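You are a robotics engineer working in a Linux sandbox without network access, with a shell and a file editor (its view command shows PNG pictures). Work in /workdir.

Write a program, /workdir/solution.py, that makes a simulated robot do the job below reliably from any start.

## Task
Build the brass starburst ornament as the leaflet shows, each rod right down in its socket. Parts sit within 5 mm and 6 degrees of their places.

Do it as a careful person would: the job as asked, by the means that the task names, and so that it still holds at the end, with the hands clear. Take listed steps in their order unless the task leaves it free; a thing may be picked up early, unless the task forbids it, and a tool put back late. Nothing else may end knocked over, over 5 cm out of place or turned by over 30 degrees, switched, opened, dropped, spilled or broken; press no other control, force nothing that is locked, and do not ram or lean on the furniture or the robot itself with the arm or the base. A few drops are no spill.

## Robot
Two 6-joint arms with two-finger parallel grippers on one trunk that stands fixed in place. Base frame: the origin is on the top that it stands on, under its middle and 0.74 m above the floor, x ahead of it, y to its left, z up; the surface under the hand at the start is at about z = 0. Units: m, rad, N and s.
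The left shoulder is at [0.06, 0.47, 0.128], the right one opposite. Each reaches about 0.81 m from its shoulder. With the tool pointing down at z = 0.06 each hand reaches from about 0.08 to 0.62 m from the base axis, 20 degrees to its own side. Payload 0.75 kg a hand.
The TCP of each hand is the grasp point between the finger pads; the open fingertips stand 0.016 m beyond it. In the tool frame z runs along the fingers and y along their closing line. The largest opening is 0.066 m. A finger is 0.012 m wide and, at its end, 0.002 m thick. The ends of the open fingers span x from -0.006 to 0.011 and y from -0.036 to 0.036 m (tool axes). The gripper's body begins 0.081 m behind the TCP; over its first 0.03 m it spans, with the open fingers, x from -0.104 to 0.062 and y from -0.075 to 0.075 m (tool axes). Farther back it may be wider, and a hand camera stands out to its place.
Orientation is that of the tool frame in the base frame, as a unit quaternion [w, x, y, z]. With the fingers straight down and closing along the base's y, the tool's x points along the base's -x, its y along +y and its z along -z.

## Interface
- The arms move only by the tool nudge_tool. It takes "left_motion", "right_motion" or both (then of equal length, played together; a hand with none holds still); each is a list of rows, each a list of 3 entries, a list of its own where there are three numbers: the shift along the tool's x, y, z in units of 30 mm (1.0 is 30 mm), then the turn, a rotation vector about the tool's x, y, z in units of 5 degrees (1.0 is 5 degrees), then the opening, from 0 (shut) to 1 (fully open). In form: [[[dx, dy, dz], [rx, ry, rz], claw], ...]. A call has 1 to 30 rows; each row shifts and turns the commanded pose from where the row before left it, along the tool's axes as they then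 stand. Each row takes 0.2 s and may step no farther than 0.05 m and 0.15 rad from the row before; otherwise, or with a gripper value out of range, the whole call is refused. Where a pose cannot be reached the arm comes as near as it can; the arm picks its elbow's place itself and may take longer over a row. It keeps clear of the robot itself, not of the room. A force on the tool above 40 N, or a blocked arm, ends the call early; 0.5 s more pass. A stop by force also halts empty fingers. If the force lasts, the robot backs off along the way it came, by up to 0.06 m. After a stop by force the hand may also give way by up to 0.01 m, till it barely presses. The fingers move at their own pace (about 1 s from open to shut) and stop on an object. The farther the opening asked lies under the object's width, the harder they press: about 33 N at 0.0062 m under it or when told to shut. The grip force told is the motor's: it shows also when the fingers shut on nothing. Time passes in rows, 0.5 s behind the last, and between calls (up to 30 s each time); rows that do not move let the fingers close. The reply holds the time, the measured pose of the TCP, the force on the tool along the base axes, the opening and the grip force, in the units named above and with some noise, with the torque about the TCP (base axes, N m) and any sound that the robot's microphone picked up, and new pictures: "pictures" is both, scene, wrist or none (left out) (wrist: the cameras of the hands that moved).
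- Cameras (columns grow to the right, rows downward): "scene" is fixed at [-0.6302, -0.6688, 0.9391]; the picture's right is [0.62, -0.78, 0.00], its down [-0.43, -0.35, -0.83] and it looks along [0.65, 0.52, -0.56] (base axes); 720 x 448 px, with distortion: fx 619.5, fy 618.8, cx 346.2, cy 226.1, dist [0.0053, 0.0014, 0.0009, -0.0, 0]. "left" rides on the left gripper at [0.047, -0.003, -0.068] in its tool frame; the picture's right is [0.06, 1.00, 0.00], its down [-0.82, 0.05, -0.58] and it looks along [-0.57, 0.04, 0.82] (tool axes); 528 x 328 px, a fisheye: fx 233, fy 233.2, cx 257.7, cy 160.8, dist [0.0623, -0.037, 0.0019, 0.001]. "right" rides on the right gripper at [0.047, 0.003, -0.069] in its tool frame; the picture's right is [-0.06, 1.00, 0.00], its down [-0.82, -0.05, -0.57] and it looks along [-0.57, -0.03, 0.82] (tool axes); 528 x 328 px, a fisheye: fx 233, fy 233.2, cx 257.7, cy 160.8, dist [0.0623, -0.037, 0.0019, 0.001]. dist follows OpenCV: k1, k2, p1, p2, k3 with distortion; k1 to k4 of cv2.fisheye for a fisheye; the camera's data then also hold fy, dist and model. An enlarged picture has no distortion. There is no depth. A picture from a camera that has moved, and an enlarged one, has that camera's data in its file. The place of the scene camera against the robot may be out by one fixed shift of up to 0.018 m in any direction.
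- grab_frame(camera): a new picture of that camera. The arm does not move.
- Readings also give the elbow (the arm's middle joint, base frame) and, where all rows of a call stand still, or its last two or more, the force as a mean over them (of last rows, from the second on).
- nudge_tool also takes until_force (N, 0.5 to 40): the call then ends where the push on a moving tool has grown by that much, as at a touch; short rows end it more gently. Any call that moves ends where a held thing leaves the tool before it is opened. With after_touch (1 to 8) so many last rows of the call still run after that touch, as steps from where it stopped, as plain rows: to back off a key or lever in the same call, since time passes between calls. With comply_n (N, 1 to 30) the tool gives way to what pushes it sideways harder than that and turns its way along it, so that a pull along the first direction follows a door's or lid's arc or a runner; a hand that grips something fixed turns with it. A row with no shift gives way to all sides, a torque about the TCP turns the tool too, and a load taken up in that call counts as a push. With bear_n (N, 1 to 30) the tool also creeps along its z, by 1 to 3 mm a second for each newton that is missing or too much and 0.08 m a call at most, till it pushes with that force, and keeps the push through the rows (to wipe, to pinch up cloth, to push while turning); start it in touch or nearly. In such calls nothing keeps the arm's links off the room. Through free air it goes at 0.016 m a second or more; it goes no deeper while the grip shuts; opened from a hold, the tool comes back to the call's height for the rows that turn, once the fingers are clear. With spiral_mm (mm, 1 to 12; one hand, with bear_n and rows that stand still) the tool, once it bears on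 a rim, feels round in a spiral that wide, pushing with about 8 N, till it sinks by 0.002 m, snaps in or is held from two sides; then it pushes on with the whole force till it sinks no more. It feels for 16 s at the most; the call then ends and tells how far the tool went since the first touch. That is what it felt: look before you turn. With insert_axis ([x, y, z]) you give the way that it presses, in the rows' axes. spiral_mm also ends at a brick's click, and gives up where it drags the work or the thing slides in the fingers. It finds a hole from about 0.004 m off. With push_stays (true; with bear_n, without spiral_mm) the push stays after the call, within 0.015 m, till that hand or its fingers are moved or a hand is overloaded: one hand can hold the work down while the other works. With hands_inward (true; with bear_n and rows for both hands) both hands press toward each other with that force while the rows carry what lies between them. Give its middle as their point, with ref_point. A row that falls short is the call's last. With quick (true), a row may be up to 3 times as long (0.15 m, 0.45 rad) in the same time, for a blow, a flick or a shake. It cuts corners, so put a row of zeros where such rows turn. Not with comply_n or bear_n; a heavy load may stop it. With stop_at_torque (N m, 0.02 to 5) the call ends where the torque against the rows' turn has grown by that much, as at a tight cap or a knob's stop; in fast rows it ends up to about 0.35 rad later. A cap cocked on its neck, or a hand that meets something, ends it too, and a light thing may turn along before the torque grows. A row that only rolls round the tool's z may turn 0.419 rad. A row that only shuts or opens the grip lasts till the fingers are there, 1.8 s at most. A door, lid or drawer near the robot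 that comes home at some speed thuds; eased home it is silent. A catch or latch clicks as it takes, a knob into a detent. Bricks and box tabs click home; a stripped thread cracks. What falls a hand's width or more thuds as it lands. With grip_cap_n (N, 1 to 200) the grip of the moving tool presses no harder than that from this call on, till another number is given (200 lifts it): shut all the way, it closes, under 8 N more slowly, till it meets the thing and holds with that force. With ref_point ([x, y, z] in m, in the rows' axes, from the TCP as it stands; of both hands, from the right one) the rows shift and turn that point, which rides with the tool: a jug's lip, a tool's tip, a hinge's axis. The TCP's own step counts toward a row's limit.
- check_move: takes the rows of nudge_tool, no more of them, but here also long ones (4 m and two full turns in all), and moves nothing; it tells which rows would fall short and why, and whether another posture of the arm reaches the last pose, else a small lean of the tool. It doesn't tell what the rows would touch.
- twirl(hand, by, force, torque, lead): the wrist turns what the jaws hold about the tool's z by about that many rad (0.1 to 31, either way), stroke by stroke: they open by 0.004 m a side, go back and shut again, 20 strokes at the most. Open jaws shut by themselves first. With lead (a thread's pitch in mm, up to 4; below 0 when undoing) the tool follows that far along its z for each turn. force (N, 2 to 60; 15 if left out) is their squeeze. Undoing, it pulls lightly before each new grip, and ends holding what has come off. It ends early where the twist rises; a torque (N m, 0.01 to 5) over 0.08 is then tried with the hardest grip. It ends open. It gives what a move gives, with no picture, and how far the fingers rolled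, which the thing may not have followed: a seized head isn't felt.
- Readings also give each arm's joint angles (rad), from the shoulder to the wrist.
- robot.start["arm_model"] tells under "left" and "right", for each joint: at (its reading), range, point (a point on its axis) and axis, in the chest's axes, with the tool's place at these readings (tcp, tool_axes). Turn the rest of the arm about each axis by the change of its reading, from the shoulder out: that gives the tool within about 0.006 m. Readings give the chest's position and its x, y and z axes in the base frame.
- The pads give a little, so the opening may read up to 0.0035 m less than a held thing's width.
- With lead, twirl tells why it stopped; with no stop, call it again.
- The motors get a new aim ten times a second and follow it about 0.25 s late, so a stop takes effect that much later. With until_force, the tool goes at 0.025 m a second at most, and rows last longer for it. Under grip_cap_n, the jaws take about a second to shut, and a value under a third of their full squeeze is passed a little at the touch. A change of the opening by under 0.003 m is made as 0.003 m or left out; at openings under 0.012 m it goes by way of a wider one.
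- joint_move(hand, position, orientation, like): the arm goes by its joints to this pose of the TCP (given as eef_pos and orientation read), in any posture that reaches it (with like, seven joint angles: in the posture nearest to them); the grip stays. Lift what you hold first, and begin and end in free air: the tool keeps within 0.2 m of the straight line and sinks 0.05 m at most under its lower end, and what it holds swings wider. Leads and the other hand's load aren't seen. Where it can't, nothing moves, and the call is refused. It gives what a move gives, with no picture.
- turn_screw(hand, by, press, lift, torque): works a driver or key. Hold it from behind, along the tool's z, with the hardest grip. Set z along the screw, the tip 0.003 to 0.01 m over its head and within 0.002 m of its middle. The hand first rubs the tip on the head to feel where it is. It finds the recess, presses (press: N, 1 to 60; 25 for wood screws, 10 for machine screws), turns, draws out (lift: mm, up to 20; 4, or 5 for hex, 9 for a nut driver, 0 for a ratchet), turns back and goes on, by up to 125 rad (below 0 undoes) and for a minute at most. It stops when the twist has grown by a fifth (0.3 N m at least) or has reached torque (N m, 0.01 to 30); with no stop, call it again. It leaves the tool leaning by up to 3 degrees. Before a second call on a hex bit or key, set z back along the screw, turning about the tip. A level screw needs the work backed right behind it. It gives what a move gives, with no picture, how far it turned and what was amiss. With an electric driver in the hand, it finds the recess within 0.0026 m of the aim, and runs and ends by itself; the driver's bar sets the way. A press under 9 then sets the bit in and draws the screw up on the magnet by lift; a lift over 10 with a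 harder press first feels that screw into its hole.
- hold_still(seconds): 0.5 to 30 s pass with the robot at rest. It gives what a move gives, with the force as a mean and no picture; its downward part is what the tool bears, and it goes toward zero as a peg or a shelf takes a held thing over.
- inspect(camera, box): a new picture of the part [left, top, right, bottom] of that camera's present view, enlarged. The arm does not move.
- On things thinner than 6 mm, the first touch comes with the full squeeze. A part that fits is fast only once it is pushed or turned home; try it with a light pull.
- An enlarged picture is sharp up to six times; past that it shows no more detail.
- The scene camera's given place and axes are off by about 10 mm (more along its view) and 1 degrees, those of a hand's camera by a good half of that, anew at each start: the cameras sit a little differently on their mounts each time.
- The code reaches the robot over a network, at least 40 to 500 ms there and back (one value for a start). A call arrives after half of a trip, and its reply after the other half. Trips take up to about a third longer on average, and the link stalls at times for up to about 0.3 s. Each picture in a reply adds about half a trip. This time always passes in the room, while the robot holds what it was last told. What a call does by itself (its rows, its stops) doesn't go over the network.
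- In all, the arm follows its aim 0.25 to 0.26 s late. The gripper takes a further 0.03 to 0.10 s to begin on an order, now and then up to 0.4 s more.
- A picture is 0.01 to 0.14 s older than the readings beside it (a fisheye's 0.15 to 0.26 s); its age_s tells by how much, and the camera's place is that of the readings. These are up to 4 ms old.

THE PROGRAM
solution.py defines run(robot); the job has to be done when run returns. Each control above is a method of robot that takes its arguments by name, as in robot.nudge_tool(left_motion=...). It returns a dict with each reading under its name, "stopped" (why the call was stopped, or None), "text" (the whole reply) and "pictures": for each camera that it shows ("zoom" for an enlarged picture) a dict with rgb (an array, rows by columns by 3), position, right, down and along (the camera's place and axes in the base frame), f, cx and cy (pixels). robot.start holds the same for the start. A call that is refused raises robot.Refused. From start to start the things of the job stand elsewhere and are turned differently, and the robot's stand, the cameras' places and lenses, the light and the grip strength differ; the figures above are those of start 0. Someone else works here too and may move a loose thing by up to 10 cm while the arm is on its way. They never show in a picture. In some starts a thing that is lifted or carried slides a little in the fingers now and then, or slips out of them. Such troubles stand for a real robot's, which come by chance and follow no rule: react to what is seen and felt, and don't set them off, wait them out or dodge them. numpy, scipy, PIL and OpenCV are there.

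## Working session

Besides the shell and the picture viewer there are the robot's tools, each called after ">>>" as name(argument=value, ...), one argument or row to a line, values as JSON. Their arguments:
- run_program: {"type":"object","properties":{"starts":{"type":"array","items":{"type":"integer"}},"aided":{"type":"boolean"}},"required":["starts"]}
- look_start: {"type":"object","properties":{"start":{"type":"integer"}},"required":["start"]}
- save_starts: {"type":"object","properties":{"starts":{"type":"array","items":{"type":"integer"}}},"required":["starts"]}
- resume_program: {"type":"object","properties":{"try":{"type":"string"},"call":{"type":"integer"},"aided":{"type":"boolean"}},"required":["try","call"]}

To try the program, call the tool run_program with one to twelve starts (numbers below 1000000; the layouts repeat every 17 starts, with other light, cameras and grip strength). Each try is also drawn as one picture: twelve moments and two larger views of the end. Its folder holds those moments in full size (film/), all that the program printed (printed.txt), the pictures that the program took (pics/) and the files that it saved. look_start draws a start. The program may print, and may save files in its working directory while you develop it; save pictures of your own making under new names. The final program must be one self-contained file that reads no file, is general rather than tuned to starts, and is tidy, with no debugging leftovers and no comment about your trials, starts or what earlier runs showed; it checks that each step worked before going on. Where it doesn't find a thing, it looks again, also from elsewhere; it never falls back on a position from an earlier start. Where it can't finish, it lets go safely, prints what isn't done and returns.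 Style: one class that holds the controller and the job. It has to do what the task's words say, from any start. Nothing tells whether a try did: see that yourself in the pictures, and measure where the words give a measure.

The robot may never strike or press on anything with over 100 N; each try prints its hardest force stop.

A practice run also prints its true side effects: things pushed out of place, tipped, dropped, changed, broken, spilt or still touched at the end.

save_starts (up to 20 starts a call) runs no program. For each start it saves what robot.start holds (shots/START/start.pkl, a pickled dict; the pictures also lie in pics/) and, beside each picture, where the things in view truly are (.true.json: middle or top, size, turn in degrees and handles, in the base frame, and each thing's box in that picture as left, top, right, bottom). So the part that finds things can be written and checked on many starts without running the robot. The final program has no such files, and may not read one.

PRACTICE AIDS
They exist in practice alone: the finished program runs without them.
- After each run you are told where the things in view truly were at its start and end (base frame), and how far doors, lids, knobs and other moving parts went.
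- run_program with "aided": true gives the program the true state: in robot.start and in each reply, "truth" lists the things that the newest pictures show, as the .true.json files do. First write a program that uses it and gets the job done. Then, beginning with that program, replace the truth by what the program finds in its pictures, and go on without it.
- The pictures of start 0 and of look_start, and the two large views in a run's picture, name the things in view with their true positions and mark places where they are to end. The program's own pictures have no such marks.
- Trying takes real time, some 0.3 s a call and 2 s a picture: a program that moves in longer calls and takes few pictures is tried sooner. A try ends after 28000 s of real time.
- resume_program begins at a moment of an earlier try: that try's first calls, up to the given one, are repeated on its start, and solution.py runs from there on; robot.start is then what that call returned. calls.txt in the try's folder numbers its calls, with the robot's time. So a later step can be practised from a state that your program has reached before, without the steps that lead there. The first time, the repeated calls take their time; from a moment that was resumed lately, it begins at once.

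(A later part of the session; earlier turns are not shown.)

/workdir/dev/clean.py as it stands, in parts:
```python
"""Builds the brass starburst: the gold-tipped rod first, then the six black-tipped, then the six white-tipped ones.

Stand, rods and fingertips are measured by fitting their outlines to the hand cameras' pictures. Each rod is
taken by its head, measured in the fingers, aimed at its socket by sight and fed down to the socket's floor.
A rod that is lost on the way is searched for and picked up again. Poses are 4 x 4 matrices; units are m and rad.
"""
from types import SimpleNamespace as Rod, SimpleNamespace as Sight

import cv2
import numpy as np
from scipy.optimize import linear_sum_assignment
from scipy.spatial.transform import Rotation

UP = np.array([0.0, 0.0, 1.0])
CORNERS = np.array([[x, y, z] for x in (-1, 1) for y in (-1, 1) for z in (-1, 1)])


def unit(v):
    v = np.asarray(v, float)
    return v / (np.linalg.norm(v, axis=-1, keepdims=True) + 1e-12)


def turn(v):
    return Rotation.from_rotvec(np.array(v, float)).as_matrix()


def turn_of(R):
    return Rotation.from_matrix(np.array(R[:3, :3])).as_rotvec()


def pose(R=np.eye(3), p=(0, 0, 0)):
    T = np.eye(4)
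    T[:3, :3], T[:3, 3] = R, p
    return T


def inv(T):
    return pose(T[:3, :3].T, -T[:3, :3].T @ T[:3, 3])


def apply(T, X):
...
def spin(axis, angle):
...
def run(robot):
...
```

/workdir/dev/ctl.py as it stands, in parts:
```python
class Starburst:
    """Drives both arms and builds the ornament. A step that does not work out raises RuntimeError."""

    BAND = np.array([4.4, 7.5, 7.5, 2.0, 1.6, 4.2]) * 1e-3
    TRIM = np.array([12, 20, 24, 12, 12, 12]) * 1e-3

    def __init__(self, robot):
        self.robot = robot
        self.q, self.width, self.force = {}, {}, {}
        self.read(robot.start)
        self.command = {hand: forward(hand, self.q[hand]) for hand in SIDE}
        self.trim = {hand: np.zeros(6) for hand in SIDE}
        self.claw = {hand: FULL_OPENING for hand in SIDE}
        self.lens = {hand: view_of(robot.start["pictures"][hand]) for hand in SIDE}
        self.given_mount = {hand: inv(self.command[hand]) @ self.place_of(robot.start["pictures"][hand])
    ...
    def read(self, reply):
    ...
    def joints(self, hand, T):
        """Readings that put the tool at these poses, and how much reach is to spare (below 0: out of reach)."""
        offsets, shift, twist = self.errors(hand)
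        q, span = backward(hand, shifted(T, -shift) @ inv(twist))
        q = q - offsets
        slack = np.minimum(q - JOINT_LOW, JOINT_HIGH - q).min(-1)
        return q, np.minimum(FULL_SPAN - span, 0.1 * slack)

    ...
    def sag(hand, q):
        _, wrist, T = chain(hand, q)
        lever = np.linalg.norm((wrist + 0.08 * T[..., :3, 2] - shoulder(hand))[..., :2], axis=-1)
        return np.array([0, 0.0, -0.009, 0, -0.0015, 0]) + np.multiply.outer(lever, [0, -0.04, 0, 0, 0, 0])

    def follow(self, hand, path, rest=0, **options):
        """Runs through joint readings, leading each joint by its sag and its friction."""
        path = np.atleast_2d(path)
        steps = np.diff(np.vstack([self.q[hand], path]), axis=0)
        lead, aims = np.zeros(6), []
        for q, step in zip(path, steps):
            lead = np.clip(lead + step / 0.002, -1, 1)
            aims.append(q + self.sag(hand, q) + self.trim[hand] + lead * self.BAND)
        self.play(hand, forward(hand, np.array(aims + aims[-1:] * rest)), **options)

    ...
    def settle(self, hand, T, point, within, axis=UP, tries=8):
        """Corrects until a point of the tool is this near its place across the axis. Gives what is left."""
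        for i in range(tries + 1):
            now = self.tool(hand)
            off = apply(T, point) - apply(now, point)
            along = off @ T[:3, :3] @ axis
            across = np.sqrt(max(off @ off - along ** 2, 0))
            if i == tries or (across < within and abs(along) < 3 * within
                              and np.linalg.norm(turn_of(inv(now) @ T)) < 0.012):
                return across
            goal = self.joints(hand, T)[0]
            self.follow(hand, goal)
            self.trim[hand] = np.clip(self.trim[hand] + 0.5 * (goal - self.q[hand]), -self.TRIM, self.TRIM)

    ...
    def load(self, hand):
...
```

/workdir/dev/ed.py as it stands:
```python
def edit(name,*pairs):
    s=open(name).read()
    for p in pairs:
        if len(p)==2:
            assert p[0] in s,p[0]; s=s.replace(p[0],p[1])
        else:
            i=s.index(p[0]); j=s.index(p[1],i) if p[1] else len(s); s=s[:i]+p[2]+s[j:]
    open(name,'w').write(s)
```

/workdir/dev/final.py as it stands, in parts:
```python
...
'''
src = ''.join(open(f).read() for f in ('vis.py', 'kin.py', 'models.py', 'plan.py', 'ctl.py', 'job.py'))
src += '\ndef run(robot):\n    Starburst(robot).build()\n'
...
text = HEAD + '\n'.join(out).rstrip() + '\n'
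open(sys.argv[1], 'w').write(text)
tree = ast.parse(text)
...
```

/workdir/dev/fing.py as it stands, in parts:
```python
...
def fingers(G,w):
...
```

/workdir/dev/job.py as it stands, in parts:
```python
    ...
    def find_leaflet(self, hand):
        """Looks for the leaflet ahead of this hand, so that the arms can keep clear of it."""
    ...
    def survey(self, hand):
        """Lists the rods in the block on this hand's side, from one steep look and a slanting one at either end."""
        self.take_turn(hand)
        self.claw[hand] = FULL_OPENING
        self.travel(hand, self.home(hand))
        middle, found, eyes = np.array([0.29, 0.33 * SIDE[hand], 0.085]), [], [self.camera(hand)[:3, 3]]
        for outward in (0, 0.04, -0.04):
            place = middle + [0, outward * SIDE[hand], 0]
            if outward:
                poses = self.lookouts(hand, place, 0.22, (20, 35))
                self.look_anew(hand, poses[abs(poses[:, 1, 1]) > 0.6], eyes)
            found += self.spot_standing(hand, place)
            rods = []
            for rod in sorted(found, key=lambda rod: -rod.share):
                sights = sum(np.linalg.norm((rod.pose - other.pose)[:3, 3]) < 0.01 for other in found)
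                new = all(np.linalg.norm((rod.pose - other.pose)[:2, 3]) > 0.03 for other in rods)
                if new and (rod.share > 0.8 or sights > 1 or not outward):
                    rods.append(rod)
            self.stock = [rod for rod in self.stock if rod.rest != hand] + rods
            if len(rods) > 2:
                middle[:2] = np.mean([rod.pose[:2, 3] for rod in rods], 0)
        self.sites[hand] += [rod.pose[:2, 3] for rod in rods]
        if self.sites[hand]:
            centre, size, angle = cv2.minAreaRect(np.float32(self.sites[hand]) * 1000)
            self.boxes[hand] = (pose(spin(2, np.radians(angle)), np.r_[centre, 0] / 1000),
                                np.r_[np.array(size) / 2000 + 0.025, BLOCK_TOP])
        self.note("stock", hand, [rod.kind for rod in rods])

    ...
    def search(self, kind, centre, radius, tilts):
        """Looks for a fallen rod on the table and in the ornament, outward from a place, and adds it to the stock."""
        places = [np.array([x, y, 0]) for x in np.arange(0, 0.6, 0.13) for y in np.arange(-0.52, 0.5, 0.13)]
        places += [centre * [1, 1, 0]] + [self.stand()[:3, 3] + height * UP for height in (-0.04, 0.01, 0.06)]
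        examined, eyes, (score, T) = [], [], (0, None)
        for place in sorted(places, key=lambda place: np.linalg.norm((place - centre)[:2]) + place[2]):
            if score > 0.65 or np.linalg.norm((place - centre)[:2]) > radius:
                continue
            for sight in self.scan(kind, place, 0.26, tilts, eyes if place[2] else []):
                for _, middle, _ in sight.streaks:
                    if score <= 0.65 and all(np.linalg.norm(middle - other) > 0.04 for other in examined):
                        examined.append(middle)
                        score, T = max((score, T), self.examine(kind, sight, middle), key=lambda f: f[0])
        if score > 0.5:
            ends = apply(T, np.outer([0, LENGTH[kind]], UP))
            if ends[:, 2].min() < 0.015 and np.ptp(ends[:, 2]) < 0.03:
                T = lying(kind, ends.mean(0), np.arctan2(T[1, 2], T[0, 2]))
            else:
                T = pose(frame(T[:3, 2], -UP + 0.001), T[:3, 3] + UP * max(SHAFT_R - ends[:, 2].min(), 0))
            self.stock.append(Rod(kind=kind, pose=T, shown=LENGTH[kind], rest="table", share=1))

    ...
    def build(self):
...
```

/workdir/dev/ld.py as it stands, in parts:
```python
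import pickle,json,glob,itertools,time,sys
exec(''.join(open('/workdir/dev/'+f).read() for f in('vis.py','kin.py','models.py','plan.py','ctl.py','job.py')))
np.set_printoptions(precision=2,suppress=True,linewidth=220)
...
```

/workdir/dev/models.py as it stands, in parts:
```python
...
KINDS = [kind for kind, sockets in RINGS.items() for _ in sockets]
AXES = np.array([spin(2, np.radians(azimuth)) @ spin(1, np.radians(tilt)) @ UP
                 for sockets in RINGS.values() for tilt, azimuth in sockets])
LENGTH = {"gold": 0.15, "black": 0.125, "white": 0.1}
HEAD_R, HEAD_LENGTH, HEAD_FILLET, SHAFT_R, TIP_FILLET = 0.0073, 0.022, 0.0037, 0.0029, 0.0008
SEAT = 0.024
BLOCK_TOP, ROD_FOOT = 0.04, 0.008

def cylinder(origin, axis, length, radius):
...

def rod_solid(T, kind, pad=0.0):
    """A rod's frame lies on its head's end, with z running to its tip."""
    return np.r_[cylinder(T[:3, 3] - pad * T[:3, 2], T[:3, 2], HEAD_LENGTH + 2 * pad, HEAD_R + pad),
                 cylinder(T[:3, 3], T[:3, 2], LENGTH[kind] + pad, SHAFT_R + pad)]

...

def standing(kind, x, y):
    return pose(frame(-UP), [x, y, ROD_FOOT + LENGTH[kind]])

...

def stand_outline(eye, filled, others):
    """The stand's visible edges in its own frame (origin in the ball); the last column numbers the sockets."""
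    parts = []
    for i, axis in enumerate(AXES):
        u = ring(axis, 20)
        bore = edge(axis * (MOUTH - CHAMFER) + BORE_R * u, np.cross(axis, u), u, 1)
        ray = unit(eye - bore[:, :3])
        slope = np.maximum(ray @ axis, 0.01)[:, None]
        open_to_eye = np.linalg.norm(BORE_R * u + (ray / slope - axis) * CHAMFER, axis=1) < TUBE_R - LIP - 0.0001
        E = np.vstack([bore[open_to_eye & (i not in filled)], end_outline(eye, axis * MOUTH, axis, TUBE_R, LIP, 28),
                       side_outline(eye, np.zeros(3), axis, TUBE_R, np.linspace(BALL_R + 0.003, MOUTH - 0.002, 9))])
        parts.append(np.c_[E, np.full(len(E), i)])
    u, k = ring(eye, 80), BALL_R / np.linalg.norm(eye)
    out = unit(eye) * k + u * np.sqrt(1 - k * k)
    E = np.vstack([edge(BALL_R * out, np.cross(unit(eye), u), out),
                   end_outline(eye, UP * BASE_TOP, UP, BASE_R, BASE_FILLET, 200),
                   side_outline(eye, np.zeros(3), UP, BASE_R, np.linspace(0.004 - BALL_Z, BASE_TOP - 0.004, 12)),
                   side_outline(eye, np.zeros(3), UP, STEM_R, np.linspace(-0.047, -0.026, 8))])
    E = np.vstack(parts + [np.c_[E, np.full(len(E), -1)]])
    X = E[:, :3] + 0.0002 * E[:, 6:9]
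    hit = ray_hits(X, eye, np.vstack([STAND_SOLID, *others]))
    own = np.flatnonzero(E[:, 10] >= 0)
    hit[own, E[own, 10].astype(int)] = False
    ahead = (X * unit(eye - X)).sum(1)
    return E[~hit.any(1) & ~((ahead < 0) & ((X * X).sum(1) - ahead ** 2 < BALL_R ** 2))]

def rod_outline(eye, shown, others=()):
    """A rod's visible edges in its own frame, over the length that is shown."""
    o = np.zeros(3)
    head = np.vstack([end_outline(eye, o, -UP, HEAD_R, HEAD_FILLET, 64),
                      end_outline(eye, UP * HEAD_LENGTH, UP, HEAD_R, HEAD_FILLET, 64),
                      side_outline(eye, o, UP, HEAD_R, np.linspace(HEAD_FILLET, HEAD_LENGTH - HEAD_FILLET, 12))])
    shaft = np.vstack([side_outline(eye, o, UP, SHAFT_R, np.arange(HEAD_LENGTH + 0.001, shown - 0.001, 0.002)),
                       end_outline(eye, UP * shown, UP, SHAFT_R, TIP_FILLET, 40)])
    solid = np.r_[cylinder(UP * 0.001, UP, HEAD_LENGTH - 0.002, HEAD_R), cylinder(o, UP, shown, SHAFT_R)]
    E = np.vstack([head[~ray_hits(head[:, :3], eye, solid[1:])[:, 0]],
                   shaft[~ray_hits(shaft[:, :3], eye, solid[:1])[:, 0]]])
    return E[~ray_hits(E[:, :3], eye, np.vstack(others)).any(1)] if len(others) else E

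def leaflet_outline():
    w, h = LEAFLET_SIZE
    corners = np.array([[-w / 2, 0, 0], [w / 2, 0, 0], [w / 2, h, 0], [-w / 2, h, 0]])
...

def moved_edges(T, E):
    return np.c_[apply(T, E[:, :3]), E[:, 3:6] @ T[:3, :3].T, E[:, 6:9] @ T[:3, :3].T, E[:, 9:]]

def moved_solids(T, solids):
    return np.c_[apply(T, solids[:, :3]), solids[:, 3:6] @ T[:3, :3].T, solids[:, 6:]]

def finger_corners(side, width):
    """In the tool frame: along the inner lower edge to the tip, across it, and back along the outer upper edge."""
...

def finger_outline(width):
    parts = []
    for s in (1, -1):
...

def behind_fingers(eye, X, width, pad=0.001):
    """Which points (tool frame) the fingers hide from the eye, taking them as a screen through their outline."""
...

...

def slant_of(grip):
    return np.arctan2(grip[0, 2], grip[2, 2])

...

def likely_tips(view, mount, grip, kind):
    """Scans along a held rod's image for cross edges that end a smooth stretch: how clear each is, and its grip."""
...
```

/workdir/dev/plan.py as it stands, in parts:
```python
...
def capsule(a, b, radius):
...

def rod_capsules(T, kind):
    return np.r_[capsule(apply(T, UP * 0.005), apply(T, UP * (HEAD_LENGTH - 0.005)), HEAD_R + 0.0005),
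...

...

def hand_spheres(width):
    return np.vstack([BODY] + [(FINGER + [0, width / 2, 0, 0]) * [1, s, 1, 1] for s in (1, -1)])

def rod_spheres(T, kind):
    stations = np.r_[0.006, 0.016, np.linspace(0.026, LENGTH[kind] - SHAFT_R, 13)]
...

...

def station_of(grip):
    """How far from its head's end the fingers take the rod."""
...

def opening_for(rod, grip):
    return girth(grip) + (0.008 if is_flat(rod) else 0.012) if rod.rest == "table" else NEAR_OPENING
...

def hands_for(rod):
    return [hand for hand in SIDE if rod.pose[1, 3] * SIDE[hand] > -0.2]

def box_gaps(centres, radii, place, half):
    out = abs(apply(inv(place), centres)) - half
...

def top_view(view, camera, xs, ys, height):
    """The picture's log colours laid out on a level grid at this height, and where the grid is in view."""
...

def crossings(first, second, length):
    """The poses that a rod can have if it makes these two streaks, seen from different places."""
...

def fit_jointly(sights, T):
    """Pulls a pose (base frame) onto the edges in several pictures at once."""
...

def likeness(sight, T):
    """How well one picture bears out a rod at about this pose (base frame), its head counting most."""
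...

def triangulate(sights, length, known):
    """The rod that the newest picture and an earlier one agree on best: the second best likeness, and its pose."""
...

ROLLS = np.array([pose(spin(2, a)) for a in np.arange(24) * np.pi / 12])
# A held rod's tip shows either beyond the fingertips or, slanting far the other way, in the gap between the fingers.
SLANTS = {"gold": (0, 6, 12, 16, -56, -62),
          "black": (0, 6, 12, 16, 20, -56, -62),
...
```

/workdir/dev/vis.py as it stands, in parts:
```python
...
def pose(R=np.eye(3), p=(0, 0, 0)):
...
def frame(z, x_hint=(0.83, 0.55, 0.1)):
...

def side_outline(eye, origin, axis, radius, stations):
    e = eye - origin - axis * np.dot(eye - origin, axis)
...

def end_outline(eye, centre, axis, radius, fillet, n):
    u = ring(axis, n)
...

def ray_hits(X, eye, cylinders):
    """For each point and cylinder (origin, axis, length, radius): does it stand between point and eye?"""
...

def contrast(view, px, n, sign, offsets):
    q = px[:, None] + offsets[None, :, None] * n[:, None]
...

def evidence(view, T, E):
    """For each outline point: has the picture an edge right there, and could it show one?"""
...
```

```bash
cd /workdir/dev; mkdir -p old/pre_merge; cp vis.py kin.py models.py plan.py ctl.py job.py final.py build.sh ld.py old/pre_merge/; cat > merge.py <<'EOF'
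import ast
src=''.join(open(f).read() for f in('vis.py','kin.py','models.py','plan.py'))
lines=src.split('\n'); F={n.name:'\n'.join(lines[n.lineno-1:n.end_lineno]) for n in ast.parse(src).body if isinstance(n,ast.FunctionDef)}
DOC={
'frame':'A rotation whose z axis is the given one.',
'ring':'n unit vectors spread evenly round an axis.',
'spin':'Rotations about the x, y or z axis (0, 1, 2).',
'between':'Poses on the straight way from A to B, B included.',
'peaks':"Where a map's highest local tops above 0 lie.",
'cylinder':None,'capsule':None,
'view_of':"A picture's lens with its log colours, gradients and glare.",
'project':"Pixels of points given in the camera's frame.",
'side_outline':"The two sides of a cylinder as the eye sees them.",
'end_outline':"The rounded rim at a cylinder's end as the eye sees it.",
'contrast':'Edge strength along the normals of outline points.',
'measure':'How far the nearest edge lies from each outline point, and how much to trust it.',
'doubt':'The information matrix of a pose known to so many degrees and metres.',
'seated':"A rod's pose in the stand when it is right down in this socket.",
'standing':"A rod's pose when it stands in a block.",
'slant_of':"How far a held rod slants to the camera's side of the tool's axis.",
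'girth':"The rod's thickness where the fingers take it.",
'box_gaps':'Gap between each sphere and a box.',
}
def get(name):
    t=F.pop(name)
    if DOC.get(name):
        head,rest=t.split('\n',1); t=head+'\n    """'+DOC[name]+'"""\n'+rest
    return t
def section(title,*parts):
    return '# '+title+'\n\n'+'\n\n\n'.join(get(p) if p in F else p.strip('\n') for p in parts)+'\n\n\n'
out='''"""Builds the brass starburst: the gold-tipped rod first, then the six black-tipped, then the six white-tipped ones.

Stand, rods and fingertips are measured by fitting their outlines to the hand cameras' pictures. Each rod is
taken by its head, measured in the fingers, aimed at its socket by sight and fed down to the socket's floor.
A rod that is lost on the way is searched for and picked up again. Poses are 4 x 4 matrices; units are m and rad.
"""
from collections import namedtuple

import cv2
import numpy as np
from scipy.optimize import linear_sum_assignment
from scipy.spatial.transform import Rotation

UP = np.array([0.0, 0.0, 1.0])
CORNERS = np.array([[x, y, z] for x in (-1, 1) for y in (-1, 1) for z in (-1, 1)])

# The robot and its room. Grip points are where a rod's axis lies between the pads, in the tool frame.
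SIDE = {"left": 1, "right": -1}
OTHER = {"left": "right", "right": "left"}
UPPER_ARM, ELBOW_SET, FOREARM, HAND, FULL_SPAN = 0.3059, 0.1962, 0.3, 0.1998, 0.601
JOINT_LOW = np.array([-3.0, -1.7, 0.3, -2.6, 0.25, -2.95])
JOINT_HIGH = np.array([3.0, 1.18, 3.0, 2.6, 2.16, 2.95])
FRICTION_BAND = np.array([4.4, 7.5, 7.5, 2.0, 1.6, 4.2]) * 1e-3
MOST_TRIM = np.array([12, 20, 24, 12, 12, 12]) * 1e-3
FULL_OPENING, NEAR_OPENING = 0.066, 0.032
GRIP_POINT, TIP_GRIP_POINT = np.array([0.003, 0.0, 0.004]), np.array([0.0055, 0.0, 0.01])
ROOM_LOW, ROOM_HIGH = np.array([-0.3, -0.68, 0.0]), np.array([0.68, 0.555, 1.0])

# The stand, measured from the middle of its ball: a socket's floor is at SEAT, its rim at MOUTH.
BALL_Z, BALL_R, STEM_R = 0.105, 0.0236, 0.0069
BASE_TOP, BASE_R, BASE_FILLET = -0.0555, 0.059, 0.0015
SEAT, MOUTH, TUBE_R, LIP, BORE_R, CHAMFER = 0.024, 0.046, 0.00526, 0.0006, 0.00334, 0.00144

# The leaflet's steps in their order, with each socket's tilt and azimuth in degrees.
RINGS = {"gold": [(0, 0)], "black": [(26, 60 * k) for k in range(6)], "white": [(52, 30 + 60 * k) for k in range(6)]}
KINDS = [kind for kind, sockets in RINGS.items() for _ in sockets]

# The rods, their blocks and the leaflet.
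LENGTH = {"gold": 0.15, "black": 0.125, "white": 0.1}
HEAD_R, HEAD_LENGTH, HEAD_FILLET, SHAFT_R, TIP_FILLET = 0.0073, 0.022, 0.0037, 0.0029, 0.0008
BLOCK_TOP, ROD_FOOT = 0.04, 0.008
LEAFLET_SIZE, LEAFLET_LEAN = np.array([0.42, 0.325]), np.radians(54.5)

# Slants (degrees) to hold a rod at, so that its tip shows beyond the fingertips or in the gap between the fingers.
SLANTS = {"gold": (0, 6, 12, 16, -56, -62),
          "black": (0, 6, 12, 16, 20, -56, -62),
          "white": (0, 6, 12, 18, 24, -56, -62)}
LYING_SLANTS = (-56, -62, -68, -76)
# Slants that serve only to move a rod from an awkward place.
ODD_SLANTS = (-175, -160, -140, -118, -104, -90, -76, -62, 0, 25, 45, 66, 78, 90, 104, 118)

# The tip's height over a socket while aiming, limits on the cost of a way, and how often to try again.
HOVER = 0.01
AWKWARD, TOO_TIGHT, HOPELESS = 25, 60, 150
SETBACKS, SEARCHES = 20, 3

# A rod waiting to be set. It rests in the "left" or "right" block, in a "socket" or on the "table";
# shown is its length in sight, and share how much of its outline was seen.
Rod = namedtuple("Rod", "kind pose shown rest share", defaults=[1])
Sight = namedtuple("Sight", "view camera outline streaks")


'''
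out+=section('Geometry','unit','turn','turn_of','spin','pose','inv','apply','shifted','between','frame','ring','cylinder','capsule','moved_solids','ray_hits','gaps','box_gaps','peaks','steep')
out+=section('The arms','shoulder','chain','forward','backward','''
# The robot's mast as capsules; the gripper's body and one finger as spheres (centre in the tool frame, radius).
MAST = np.r_[capsule([0, 0, 0], [0, 0, 0.06], 0.052), capsule([0.005, 0, 0.08], [-0.18, 0, 0.59], 0.024),
             capsule([-0.16, 0, 0.66], [-0.08, 0, 0.68], 0.09)]
BODY = np.array([[x, y, -0.101, 0.022] for x in (-0.025, 0.01, 0.043) for y in (-0.056, -0.028, 0, 0.028, 0.056)]
                + [[x, y, z, 0.024] for x in (-0.055, -0.088) for y in (-0.012, 0.012) for z in (-0.104, -0.135)]
                + [[0.047, 0, -0.072, 0.016], [0, 0, -0.135, 0.04], [0, 0, -0.17, 0.04], [0, 0, -0.205, 0.045]])
FINGER = np.array([[0.004, 0.002, 0.011, 0.007], [0.003, 0.004, 0.0, 0.01], [0.003, 0.007, -0.015, 0.014],
                   [0.003, 0.012, -0.035, 0.019], [0.003, 0.018, -0.058, 0.025]])
''','hand_spheres','finger_corners')
out+=section('The stand and the rods','''
AXES = np.array([spin(2, np.radians(azimuth)) @ spin(1, np.radians(tilt)) @ UP
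                 for sockets in RINGS.values() for tilt, azimuth in sockets])
STAND_SOLID = np.vstack([cylinder(np.zeros(3), a, MOUTH, TUBE_R) for a in AXES]
                        + [cylinder(UP * BASE_TOP, UP, -BASE_TOP, STEM_R),
                           cylinder(-UP * BALL_Z, UP, BALL_Z + BASE_TOP - BASE_FILLET, BASE_R - 0.0005)])
''','rod_solid','rod_capsules','rod_spheres','seated','standing','lying')
out+=section("Grips: a grip is a rod's pose in the tool frame",'''
ROLLS = np.array([pose(spin(2, a)) for a in np.arange(24) * np.pi / 12])
''','grip_of','slant_of','station_of','swung','girth','is_flat','opening_for','lift_of','hands_for')
out+=section('Outlines','edge','moved_edges','side_outline','end_outline','stand_outline','rod_outline','leaflet_outline','finger_outline','behind_fingers')
out+=section('Matching outlines to pictures','view_of','project','in_view','sample','trace','contrast','measure','doubt','fit','evidence','support','hunt','sweep','likely_tips','top_view')
out+=section('Finding a stray rod','streaks','crossings','fit_jointly','likeness','triangulate')
print(F.keys())
cls=(open('ctl.py').read()+open('job.py').read()).lstrip('\n')
cls=cls.replace('''    BAND = np.array([4.4, 7.5, 7.5, 2.0, 1.6, 4.2]) * 1e-3
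    TRIM = np.array([12, 20, 24, 12, 12, 12]) * 1e-3

''','').replace('self.BAND','FRICTION_BAND').replace('self.TRIM','MOST_TRIM').replace(', share=1)',')')
open('main.py','w').write(out+cls)
EOF
python3 merge.py; cat > build.sh <<'EOF'
cd /workdir/dev; cat main.py hooks.py $1 > ../solution.py; python3 -m py_compile ../solution.py
EOF
sed -i '1a from types import SimpleNamespace as Rod' hooks.py
python3 - <<'EOF'
s=open('ld.py').read()
s=s.replace("exec(''.join(open('/workdir/dev/'+f).read() for f in('vis.py','kin.py','models.py','plan.py','ctl.py','job.py')))","exec(open('/workdir/dev/main.py').read())")
open('ld.py','w').write(s)
s=open('final.py').read()
i=s.index("HEAD = "); j=s.index("open(sys.argv[1]")
s=s[:i]+'''src = open('main.py').read().rstrip() + '\\n\\n\\ndef run(robot):\\n    Starburst(robot).build()\\n'
text = '\\n'.join(l.rstrip() for l in src.split('\\n') if not re.search(r'self\\.note\\(|def note\\(|self\\.last = ', l))
text = re.sub(r'\\n\\n\\n+(    )', r'\\n\\n\\1', text)
'''+s[j:]
open('final.py','w').write(s)
EOF
mkdir -p old/split; mv vis.py kin.py models.py plan.py ctl.py job.py old/split/; python3 final.py clean.py; python3 -m pyflakes clean.py 2>&1 | head; python3 -m pycodestyle --max-line-length=120 clean.py 2>&1 | head; grep -n "^class" clean.py
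```

```text
dict_keys([])
unused const _
1699 lines; over 120: []
python3.13: No module named pyflakes
python3.13: No module named pycodestyle
681:class Starburst:
```

```bash
cd /workdir/dev; sed -n 1,260p clean.py | sed -n 50,260p
```

```text
ODD_SLANTS = (-175, -160, -140, -118, -104, -90, -76, -62, 0, 25, 45, 66, 78, 90, 104, 118)

# The tip's height over a socket while aiming, limits on the cost of a way, and how often to try again.
HOVER = 0.01
AWKWARD, TOO_TIGHT, HOPELESS = 25, 60, 150
SETBACKS, SEARCHES = 20, 3

# A rod waiting to be set. It rests in the "left" or "right" block, in a "socket" or on the "table";
# shown is its length in sight, and share how much of its outline was seen.
Rod = namedtuple("Rod", "kind pose shown rest share", defaults=[1])
Sight = namedtuple("Sight", "view camera outline streaks")


# Geometry

def unit(v):
    v = np.asarray(v, float)
    return v / (np.linalg.norm(v, axis=-1, keepdims=True) + 1e-12)


def turn(v):
    return Rotation.from_rotvec(np.array(v, float)).as_matrix()


def turn_of(R):
    return Rotation.from_matrix(np.array(R[:3, :3])).as_rotvec()


def spin(axis, angle):
    """Rotations about the x, y or z axis (0, 1, 2)."""
    angle = np.asarray(angle, float)
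    i, j = (axis + 1) % 3, (axis + 2) % 3
    R = np.zeros(angle.shape + (3, 3))
    R[..., axis, axis] = 1
    R[..., i, i] = R[..., j, j] = np.cos(angle)
    R[..., j, i], R[..., i, j] = np.sin(angle), -np.sin(angle)
    return R


def pose(R=np.eye(3), p=(0, 0, 0)):
    T = np.eye(4)
    T[:3, :3], T[:3, 3] = R, p
    return T


def inv(T):
    return pose(T[:3, :3].T, -T[:3, :3].T @ T[:3, 3])


def apply(T, X):
    return np.asarray(X) @ T[:3, :3].T + T[:3, 3]


def shifted(T, offset):
    T = T.copy()
    T[..., :3, 3] += offset
    return T


def between(A, B, step=0.01):
    """Poses on the straight way from A to B, B included."""
    w = turn_of(inv(A) @ B)
    n = int(np.ceil(max(np.linalg.norm(B[:3, 3] - A[:3, 3]) / step, np.linalg.norm(w) / (4 * step), 1)))
    return np.array([pose(A[:3, :3] @ turn(w * t), A[:3, 3] * (1 - t) + B[:3, 3] * t) for t in np.arange(1, n + 1) / n])


def frame(z, x_hint=(0.83, 0.55, 0.1)):
    """A rotation whose z axis is the given one."""
    z = unit(z)
    x = unit(np.asarray(x_hint, float) - z * np.dot(x_hint, z))
    return np.c_[x, np.cross(z, x), z]


def ring(axis, n):
    """n unit vectors spread evenly round an axis."""
    w = (np.arange(n) + 0.5) * 2 * np.pi / n
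    return np.c_[np.cos(w), np.sin(w)] @ frame(axis)[:, :2].T


def cylinder(origin, axis, length, radius):
    return np.r_[origin, axis, length, radius][None]


def capsule(a, b, radius):
    return np.r_[a, b, radius][None]


def moved_solids(T, solids):
    return np.c_[apply(T, solids[:, :3]), solids[:, 3:6] @ T[:3, :3].T, solids[:, 6:]]


def ray_hits(X, eye, cylinders):
    """For each point and cylinder (origin, axis, length, radius): does it stand between point and eye?"""
    A, U, length, radius = cylinders[:, :3], cylinders[:, 3:6], cylinders[:, 6], cylinders[:, 7]
    V = eye - X
    pa, va = X @ U.T - (A * U).sum(1), V @ U.T
    va = np.where(abs(va) < 1e-12, 1e-12, va)
    a = (V * V).sum(1)[:, None] - va ** 2 + 1e-15
    b = (X * V).sum(1)[:, None] - V @ A.T - pa * va
    c = (X * X).sum(1)[:, None] - 2 * X @ A.T + (A * A).sum(1) - pa ** 2 - radius ** 2
    root = np.sqrt(np.maximum(b * b - a * c, 0))
    s0, s1 = -pa / va, (length - pa) / va
    enter = np.maximum(np.maximum((-b - root) / a, np.minimum(s0, s1)), 0)
    leave = np.minimum(np.minimum((-b + root) / a, np.maximum(s0, s1)), 1)
    return enter < leave


def gaps(centres, radii, capsules):
    """Smallest gap between each sphere and the capsules."""
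    A, D = capsules[:, :3], capsules[:, 3:6] - capsules[:, :3]
    square = (D * D).sum(1) + 1e-12
    along = centres @ D.T - (A * D).sum(1)
    t = np.clip(along / square, 0, 1)
    apart = (centres * centres).sum(-1)[..., None] - 2 * centres @ A.T + (A * A).sum(1) - 2 * t * along + t * t * square
    return (np.sqrt(np.maximum(apart, 0)) - capsules[:, 6]).min(-1) - radii


def box_gaps(centres, radii, place, half):
    """Gap between each sphere and a box."""
    out = abs(apply(inv(place), centres)) - half
    return np.linalg.norm(np.maximum(out, 0), axis=-1) + np.minimum(out.max(-1), 0) - radii


def peaks(score, spacing, count):
    """Where a map's highest local tops above 0 lie."""
    top = (score >= cv2.dilate(score, np.ones((spacing, spacing), np.uint8))) & (score > 0)
    return np.argwhere(top)[np.argsort(-score[top])][:count]


def steep(excess):
    """A cost that is 1 where a margin is just kept, and grows quickly beyond."""
    return np.exp(np.minimum(excess / 0.005, 20))


# The arms

def shoulder(hand):
    return np.array([0.06, 0.47 * SIDE[hand], 0.128])


def chain(hand, q):
    """Elbow, wrist and tool pose for joint angles q (or for an array of them)."""
    q, s = np.asarray(q, float), -SIDE[hand]
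    waist = spin(2, s * q[..., 0])
    elbow = shoulder(hand) + UPPER_ARM * (waist @ spin(1, q[..., 1] + ELBOW_SET))[..., 2]
    fore = waist @ spin(1, q[..., 1] + q[..., 2])
    wrist = elbow + FOREARM * fore[..., 2]
    T = np.zeros(q.shape[:-1] + (4, 4))
    T[..., :3, :3] = fore @ spin(2, s * q[..., 3]) @ spin(1, q[..., 4]) @ spin(2, s * q[..., 5])
    T[..., :3, 3], T[..., 3, 3] = wrist + HAND * T[..., :3, 2], 1
    return elbow, wrist, T


def forward(hand, q):
    return chain(hand, q)[2]


def backward(hand, T):
    """Joint angles (elbow up, wrist not flipped) for tool poses, and the wrist's distance from the shoulder."""
    s = -SIDE[hand]
    w = T[..., :3, 3] - HAND * T[..., :3, 2] - shoulder(hand)
    span = np.linalg.norm(w, axis=-1)
    bend = np.arccos(np.clip((span ** 2 - UPPER_ARM ** 2 - FOREARM ** 2) / (2 * UPPER_ARM * FOREARM), -1, 1))
    heading = np.arctan2(w[..., 1], w[..., 0])
    upper = np.arccos(w[..., 2] / span) - np.arctan2(FOREARM * np.sin(bend), UPPER_ARM + FOREARM * np.cos(bend))
    R = np.swapaxes(spin(2, heading) @ spin(1, upper + bend), -1, -2) @ T[..., :3, :3]
    return np.stack([s * heading, upper - ELBOW_SET, bend + ELBOW_SET, s * np.arctan2(R[..., 1, 2], R[..., 0, 2]),
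                     np.arccos(np.clip(R[..., 2, 2], -1, 1)), s * np.arctan2(R[..., 2, 1], -R[..., 2, 0])], -1), span


# The robot's mast as capsules; the gripper's body and one finger as spheres (centre in the tool frame, radius).
MAST = np.r_[capsule([0, 0, 0], [0, 0, 0.06], 0.052), capsule([0.005, 0, 0.08], [-0.18, 0, 0.59], 0.024),
             capsule([-0.16, 0, 0.66], [-0.08, 0, 0.68], 0.09)]
BODY = np.array([[x, y, -0.101, 0.022] for x in (-0.025, 0.01, 0.043) for y in (-0.056, -0.028, 0, 0.028, 0.056)]
                + [[x, y, z, 0.024] for x in (-0.055, -0.088) for y in (-0.012, 0.012) for z in (-0.104, -0.135)]
                + [[0.047, 0, -0.072, 0.016], [0, 0, -0.135, 0.04], [0, 0, -0.17, 0.04], [0, 0, -0.205, 0.045]])
FINGER = np.array([[0.004, 0.002, 0.011, 0.007], [0.003, 0.004, 0.0, 0.01], [0.003, 0.007, -0.015, 0.014],
                   [0.003, 0.012, -0.035, 0.019], [0.003, 0.018, -0.058, 0.025]])


def hand_spheres(width):
    return np.vstack([BODY] + [(FINGER + [0, width / 2, 0, 0]) * [1, s, 1, 1] for s in (1, -1)])


def finger_corners(side, width):
    """In the tool frame: along the inner lower edge to the tip, across it, and back along the outer upper edge."""
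    return np.array([[-0.0099, 0.0028, -0.0142], [0.0007, -0.0001, 0.0158], [0.0106, -0.0001, 0.016],
                     [0.0106, 0.0015, 0.016], [0.0155, 0.0129, -0.009]]) * [1, side, 1] + [0, side * width / 2, 0]


# The stand and the rods

AXES = np.array([spin(2, np.radians(azimuth)) @ spin(1, np.radians(tilt)) @ UP
                 for sockets in RINGS.values() for tilt, azimuth in sockets])
STAND_SOLID = np.vstack([cylinder(np.zeros(3), a, MOUTH, TUBE_R) for a in AXES]
                        + [cylinder(UP * BASE_TOP, UP, -BASE_TOP, STEM_R),
                           cylinder(-UP * BALL_Z, UP, BALL_Z + BASE_TOP - BASE_FILLET, BASE_R - 0.0005)])


def rod_solid(T, kind, pad=0.0):
    """A rod's frame lies on its head's end, with z running to its tip."""
    return np.r_[cylinder(T[:3, 3] - pad * T[:3, 2], T[:3, 2], HEAD_LENGTH + 2 * pad, HEAD_R + pad),
                 cylinder(T[:3, 3], T[:3, 2], LENGTH[kind] + pad, SHAFT_R + pad)]


def rod_capsules(T, kind):
    return np.r_[capsule(apply(T, UP * 0.005), apply(T, UP * (HEAD_LENGTH - 0.005)), HEAD_R + 0.0005),
                 capsule(T[:3, 3], apply(T, UP * LENGTH[kind]), SHAFT_R)]


def rod_spheres(T, kind):
```

```bash
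cd /workdir/dev; sed -n '/    # The job/,$p' clean.py; grep -n "^    # [A-Z]" clean.py
```

```text
    # The job

    def prepare(self):
        """Parks the arms, calibrates their cameras and joints, and finds the stand, the leaflet and the rods."""
        if self.stand_known:
            self.travel(self.working, self.home(self.working))
        self.forget()
        for hand in SIDE:
            T = self.home(hand)
            x, y, z, w = Rotation.from_matrix(T[:3, :3]).as_quat()
            reply = self.read(self.robot.joint_move(hand=hand, position=T[:3, 3].tolist(), orientation=[w, x, y, z],
                                                    like=np.insert(backward(hand, T)[0], 2, 0).tolist()))
            self.command[hand] = forward(hand, self.q[hand]) if reply["stopped"] else T
        for hand in SIDE:
            self.calibrate_camera(hand)
        self.find_stand("left")
        for hand in SIDE:
            self.take_turn(hand)
            self.calibrate_arm(hand)
            if hand == "left":
                self.find_leaflet(hand)
            self.survey(hand)
        self.prepared = True

    def step(self):
        """Does whatever is due next. Tells whether anything was."""
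        hand = self.working
        kind = next((kind for kind in LENGTH if self.empty(kind)), None)
        if self.vain_searches == SEARCHES:
            return False
        if not self.prepared:
            self.prepare()
        elif self.has_lost(hand):
            self.held[hand], self.fallen = None, apply(self.tool(hand) @ self.held[hand][0], UP * 0.05)
        elif self.stand_moved:
            try:
                self.find_stand(OTHER[hand])
                if self.filled:
                    self.review()
            finally:
                self.take_turn(hand)
        elif self.held[hand]:
            if self.width[hand] < 0.01 or self.held[hand][1] != kind or not self.insert(hand):
                self.lay_down(hand)
                raise RuntimeError("the rod would not go in as it was held")
        elif kind and self.lacking(kind):
            self.restock(kind)
        elif kind:
            rod, self.target = self.choose(kind)
            cost, hand, grip, hover = self.way(rod, self.target, self.filled)
            if rod.rest == "table" and cost > AWKWARD:
                self.move_to_open(rod)
                raise RuntimeError("a fallen rod had to be moved into the open first")
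            self.pick(hand, rod, grip, self.joints(hand, hover)[0])
            self.see_held(hand, 0)
        elif not self.reviewed:
            self.review()
        else:
            return False
        return True

    def persist(self, task, tries):
        """Repeats a task until it has nothing left to do, or has failed so many times."""
        for _ in range(tries):
            try:
                while task():
                    pass
                return
            except (RuntimeError, self.robot.Refused) as trouble:
                print("Setback:", trouble)
                self.read(self.robot.hold_still(seconds=0.5))

    def withdraw(self):
        """Lays down whatever is still held, and parks the working hand."""
        hand = self.working
        if self.held[hand] and not self.has_lost(hand):
            self.lay_down(hand)
        self.held[hand], self.claw[hand] = None, FULL_OPENING
        self.travel(hand, self.home(hand))

    def build(self):
        self.persist(self.step, SETBACKS)
        self.persist(self.withdraw, 4)
        missing = [f"{len(self.empty(kind))} {kind}-tipped" for kind in LENGTH if self.empty(kind)]
        print(f"Not done: {', '.join(missing)} rod(s) not set." if missing else "Done: all 13 rods are set.")


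def run(robot):
    Starburst(robot).build()
710:    # Readings and the model of the arms
775:    # Moving
837:    # Keeping clear
932:    # Seeing
1126:    # Finding rods
1331:    # Choosing a way
1393:    # Taking a rod
1512:    # Setting a rod
1610:    # The job
```

```bash
cd /workdir/dev; python3 - <<'EOF'
import pickle,numpy as np
np.set_printoptions(precision=2,suppress=True,linewidth=200)
for n in range(17):
    s=pickle.load(open(f'/workdir/shots/{n}/start.pkl','rb'))
    print(n,np.array(s['left_joint angles']),np.array(s['left_eef_pos']),np.array(s['right_joint angles']),np.array(s['right_eef_pos']))
EOF
```

```text
0 [ 0.85 -0.05  0.    1.32  0.    1.89  0.85] [0.28 0.22 0.32] [1.07 0.43 0.   0.78 0.   1.96 1.06] [ 0.28 -0.07  0.28]
1 [0.89 0.23 0.   1.23 0.   1.7  0.89] [0.32 0.14 0.24] [0.95 0.54 0.   0.75 0.   1.87 0.94] [ 0.34 -0.07  0.24]
2 [ 0.   -0.07  0.    1.64 -0.    1.59 -0.  ] [0.4  0.47 0.23] [0.94 0.49 0.   0.83 0.   1.84 0.93] [ 0.34 -0.08  0.24]
3 [0.91 0.33 0.   1.09 0.   1.75 0.91] [0.33 0.12 0.24] [0.89 0.2  0.   1.27 0.   1.69 0.89] [ 0.32 -0.15  0.24]
4 [0.88 0.17 0.   1.31 0.   1.68 0.88] [0.32 0.16 0.24] [0.92 0.37 0.   1.02 0.   1.77 0.91] [ 0.34 -0.11  0.24]
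5 [0.91 0.31 0.   1.12 0.   1.74 0.9 ] [0.33 0.12 0.24] [0.86 0.06 0.   1.24 0.   1.87 0.86] [ 0.29 -0.2   0.31]
6 [0.68 0.02 0.   1.5  0.   1.64 0.68] [0.34 0.24 0.24] [1.08 0.5  0.   0.69 0.   1.97 1.07] [ 0.28 -0.06  0.27]
7 [0.89 0.19 0.   1.28 0.   1.69 0.88] [0.32 0.15 0.24] [0.89 0.21 0.   1.25 0.   1.7  0.89] [ 0.32 -0.15  0.24]
8 [ 0.86 -0.01  0.    1.42  0.    1.74  0.85] [0.29 0.2  0.27] [0.96 0.65 0.   0.54 0.   1.96 0.96] [ 0.35 -0.06  0.24]
9 [0.89 0.18 0.   1.29 0.   1.68 0.88] [0.32 0.15 0.24] [0.91 0.31 0.   1.11 0.   1.74 0.9 ] [ 0.33 -0.12  0.24]
10 [0.68 0.01 0.   1.42 0.   1.73 0.67] [0.34 0.25 0.27] [1.08 0.46 0.   0.79 0.   1.91 1.07] [ 0.28 -0.06  0.26]
11 [0.87 0.08 0.   1.31 0.   1.77 0.86] [0.3  0.18 0.28] [ 0.01 -0.06  0.    1.49  0.    1.73  0.  ] [ 0.4  -0.47  0.27]
12 [ 0.87  0.09  0.    1.42 -0.    1.66  0.87] [0.31 0.18 0.24] [0.94 0.49 0.   0.83 0.   1.84 0.94] [ 0.34 -0.08  0.24]
13 [0.69 0.05 0.   1.47 0.   1.64 0.68] [0.35 0.23 0.24] [1.07 0.45 0.   0.74 0.   1.97 1.06] [ 0.28 -0.07  0.28]
14 [0.9  0.29 0.   1.05 0.   1.83 0.89] [0.33 0.13 0.27] [0.9  0.24 0.   1.22 0.   1.7  0.89] [ 0.32 -0.14  0.24]
15 [0.9  0.24 0.   1.22 0.   1.7  0.89] [0.32 0.14 0.24] [ 0.9   0.27  0.    1.17 -0.    1.72  0.9 ] [ 0.33 -0.13  0.24]
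16 [0.87 0.11 0.   1.4  0.   1.66 0.87] [0.31 0.17 0.24] [0.93 0.44 0.   0.92 0.   1.81 0.93] [ 0.34 -0.09  0.24]
```

```bash
cd /workdir/dev; python3 - <<'EOF'
from ed import edit
edit('main.py',
('''            if len(rods) > 2:
                middle[:2] = np.mean([rod.pose[:2, 3] for rod in rods], 0)
''','''            middle[:2] = np.mean([middle[:2]] + [rod.pose[:2, 3] for rod in rods], 0)
'''),
('''            if hand == "left":
                self.find_leaflet(hand)''','''            if "leaflet" not in self.boxes:
                self.find_leaflet(hand)'''),
('''except (RuntimeError, self.robot.Refused) as trouble:''','''except (RuntimeError, ValueError, self.robot.Refused) as trouble:'''))
EOF
python3 final.py ../solution.py; cp ../solution.py clean_023.py; python3 -c "
exec(open('/workdir/solution.py').read()); print('imports fine')"; grep -n "note\|self.last\|open(\|start [0-9]" ../solution.py | head
```

```text
unused const _
1698 lines; over 120: []
imports fine
1430:    def move_to_open(self, rod):
1660:                self.move_to_open(rod)
```

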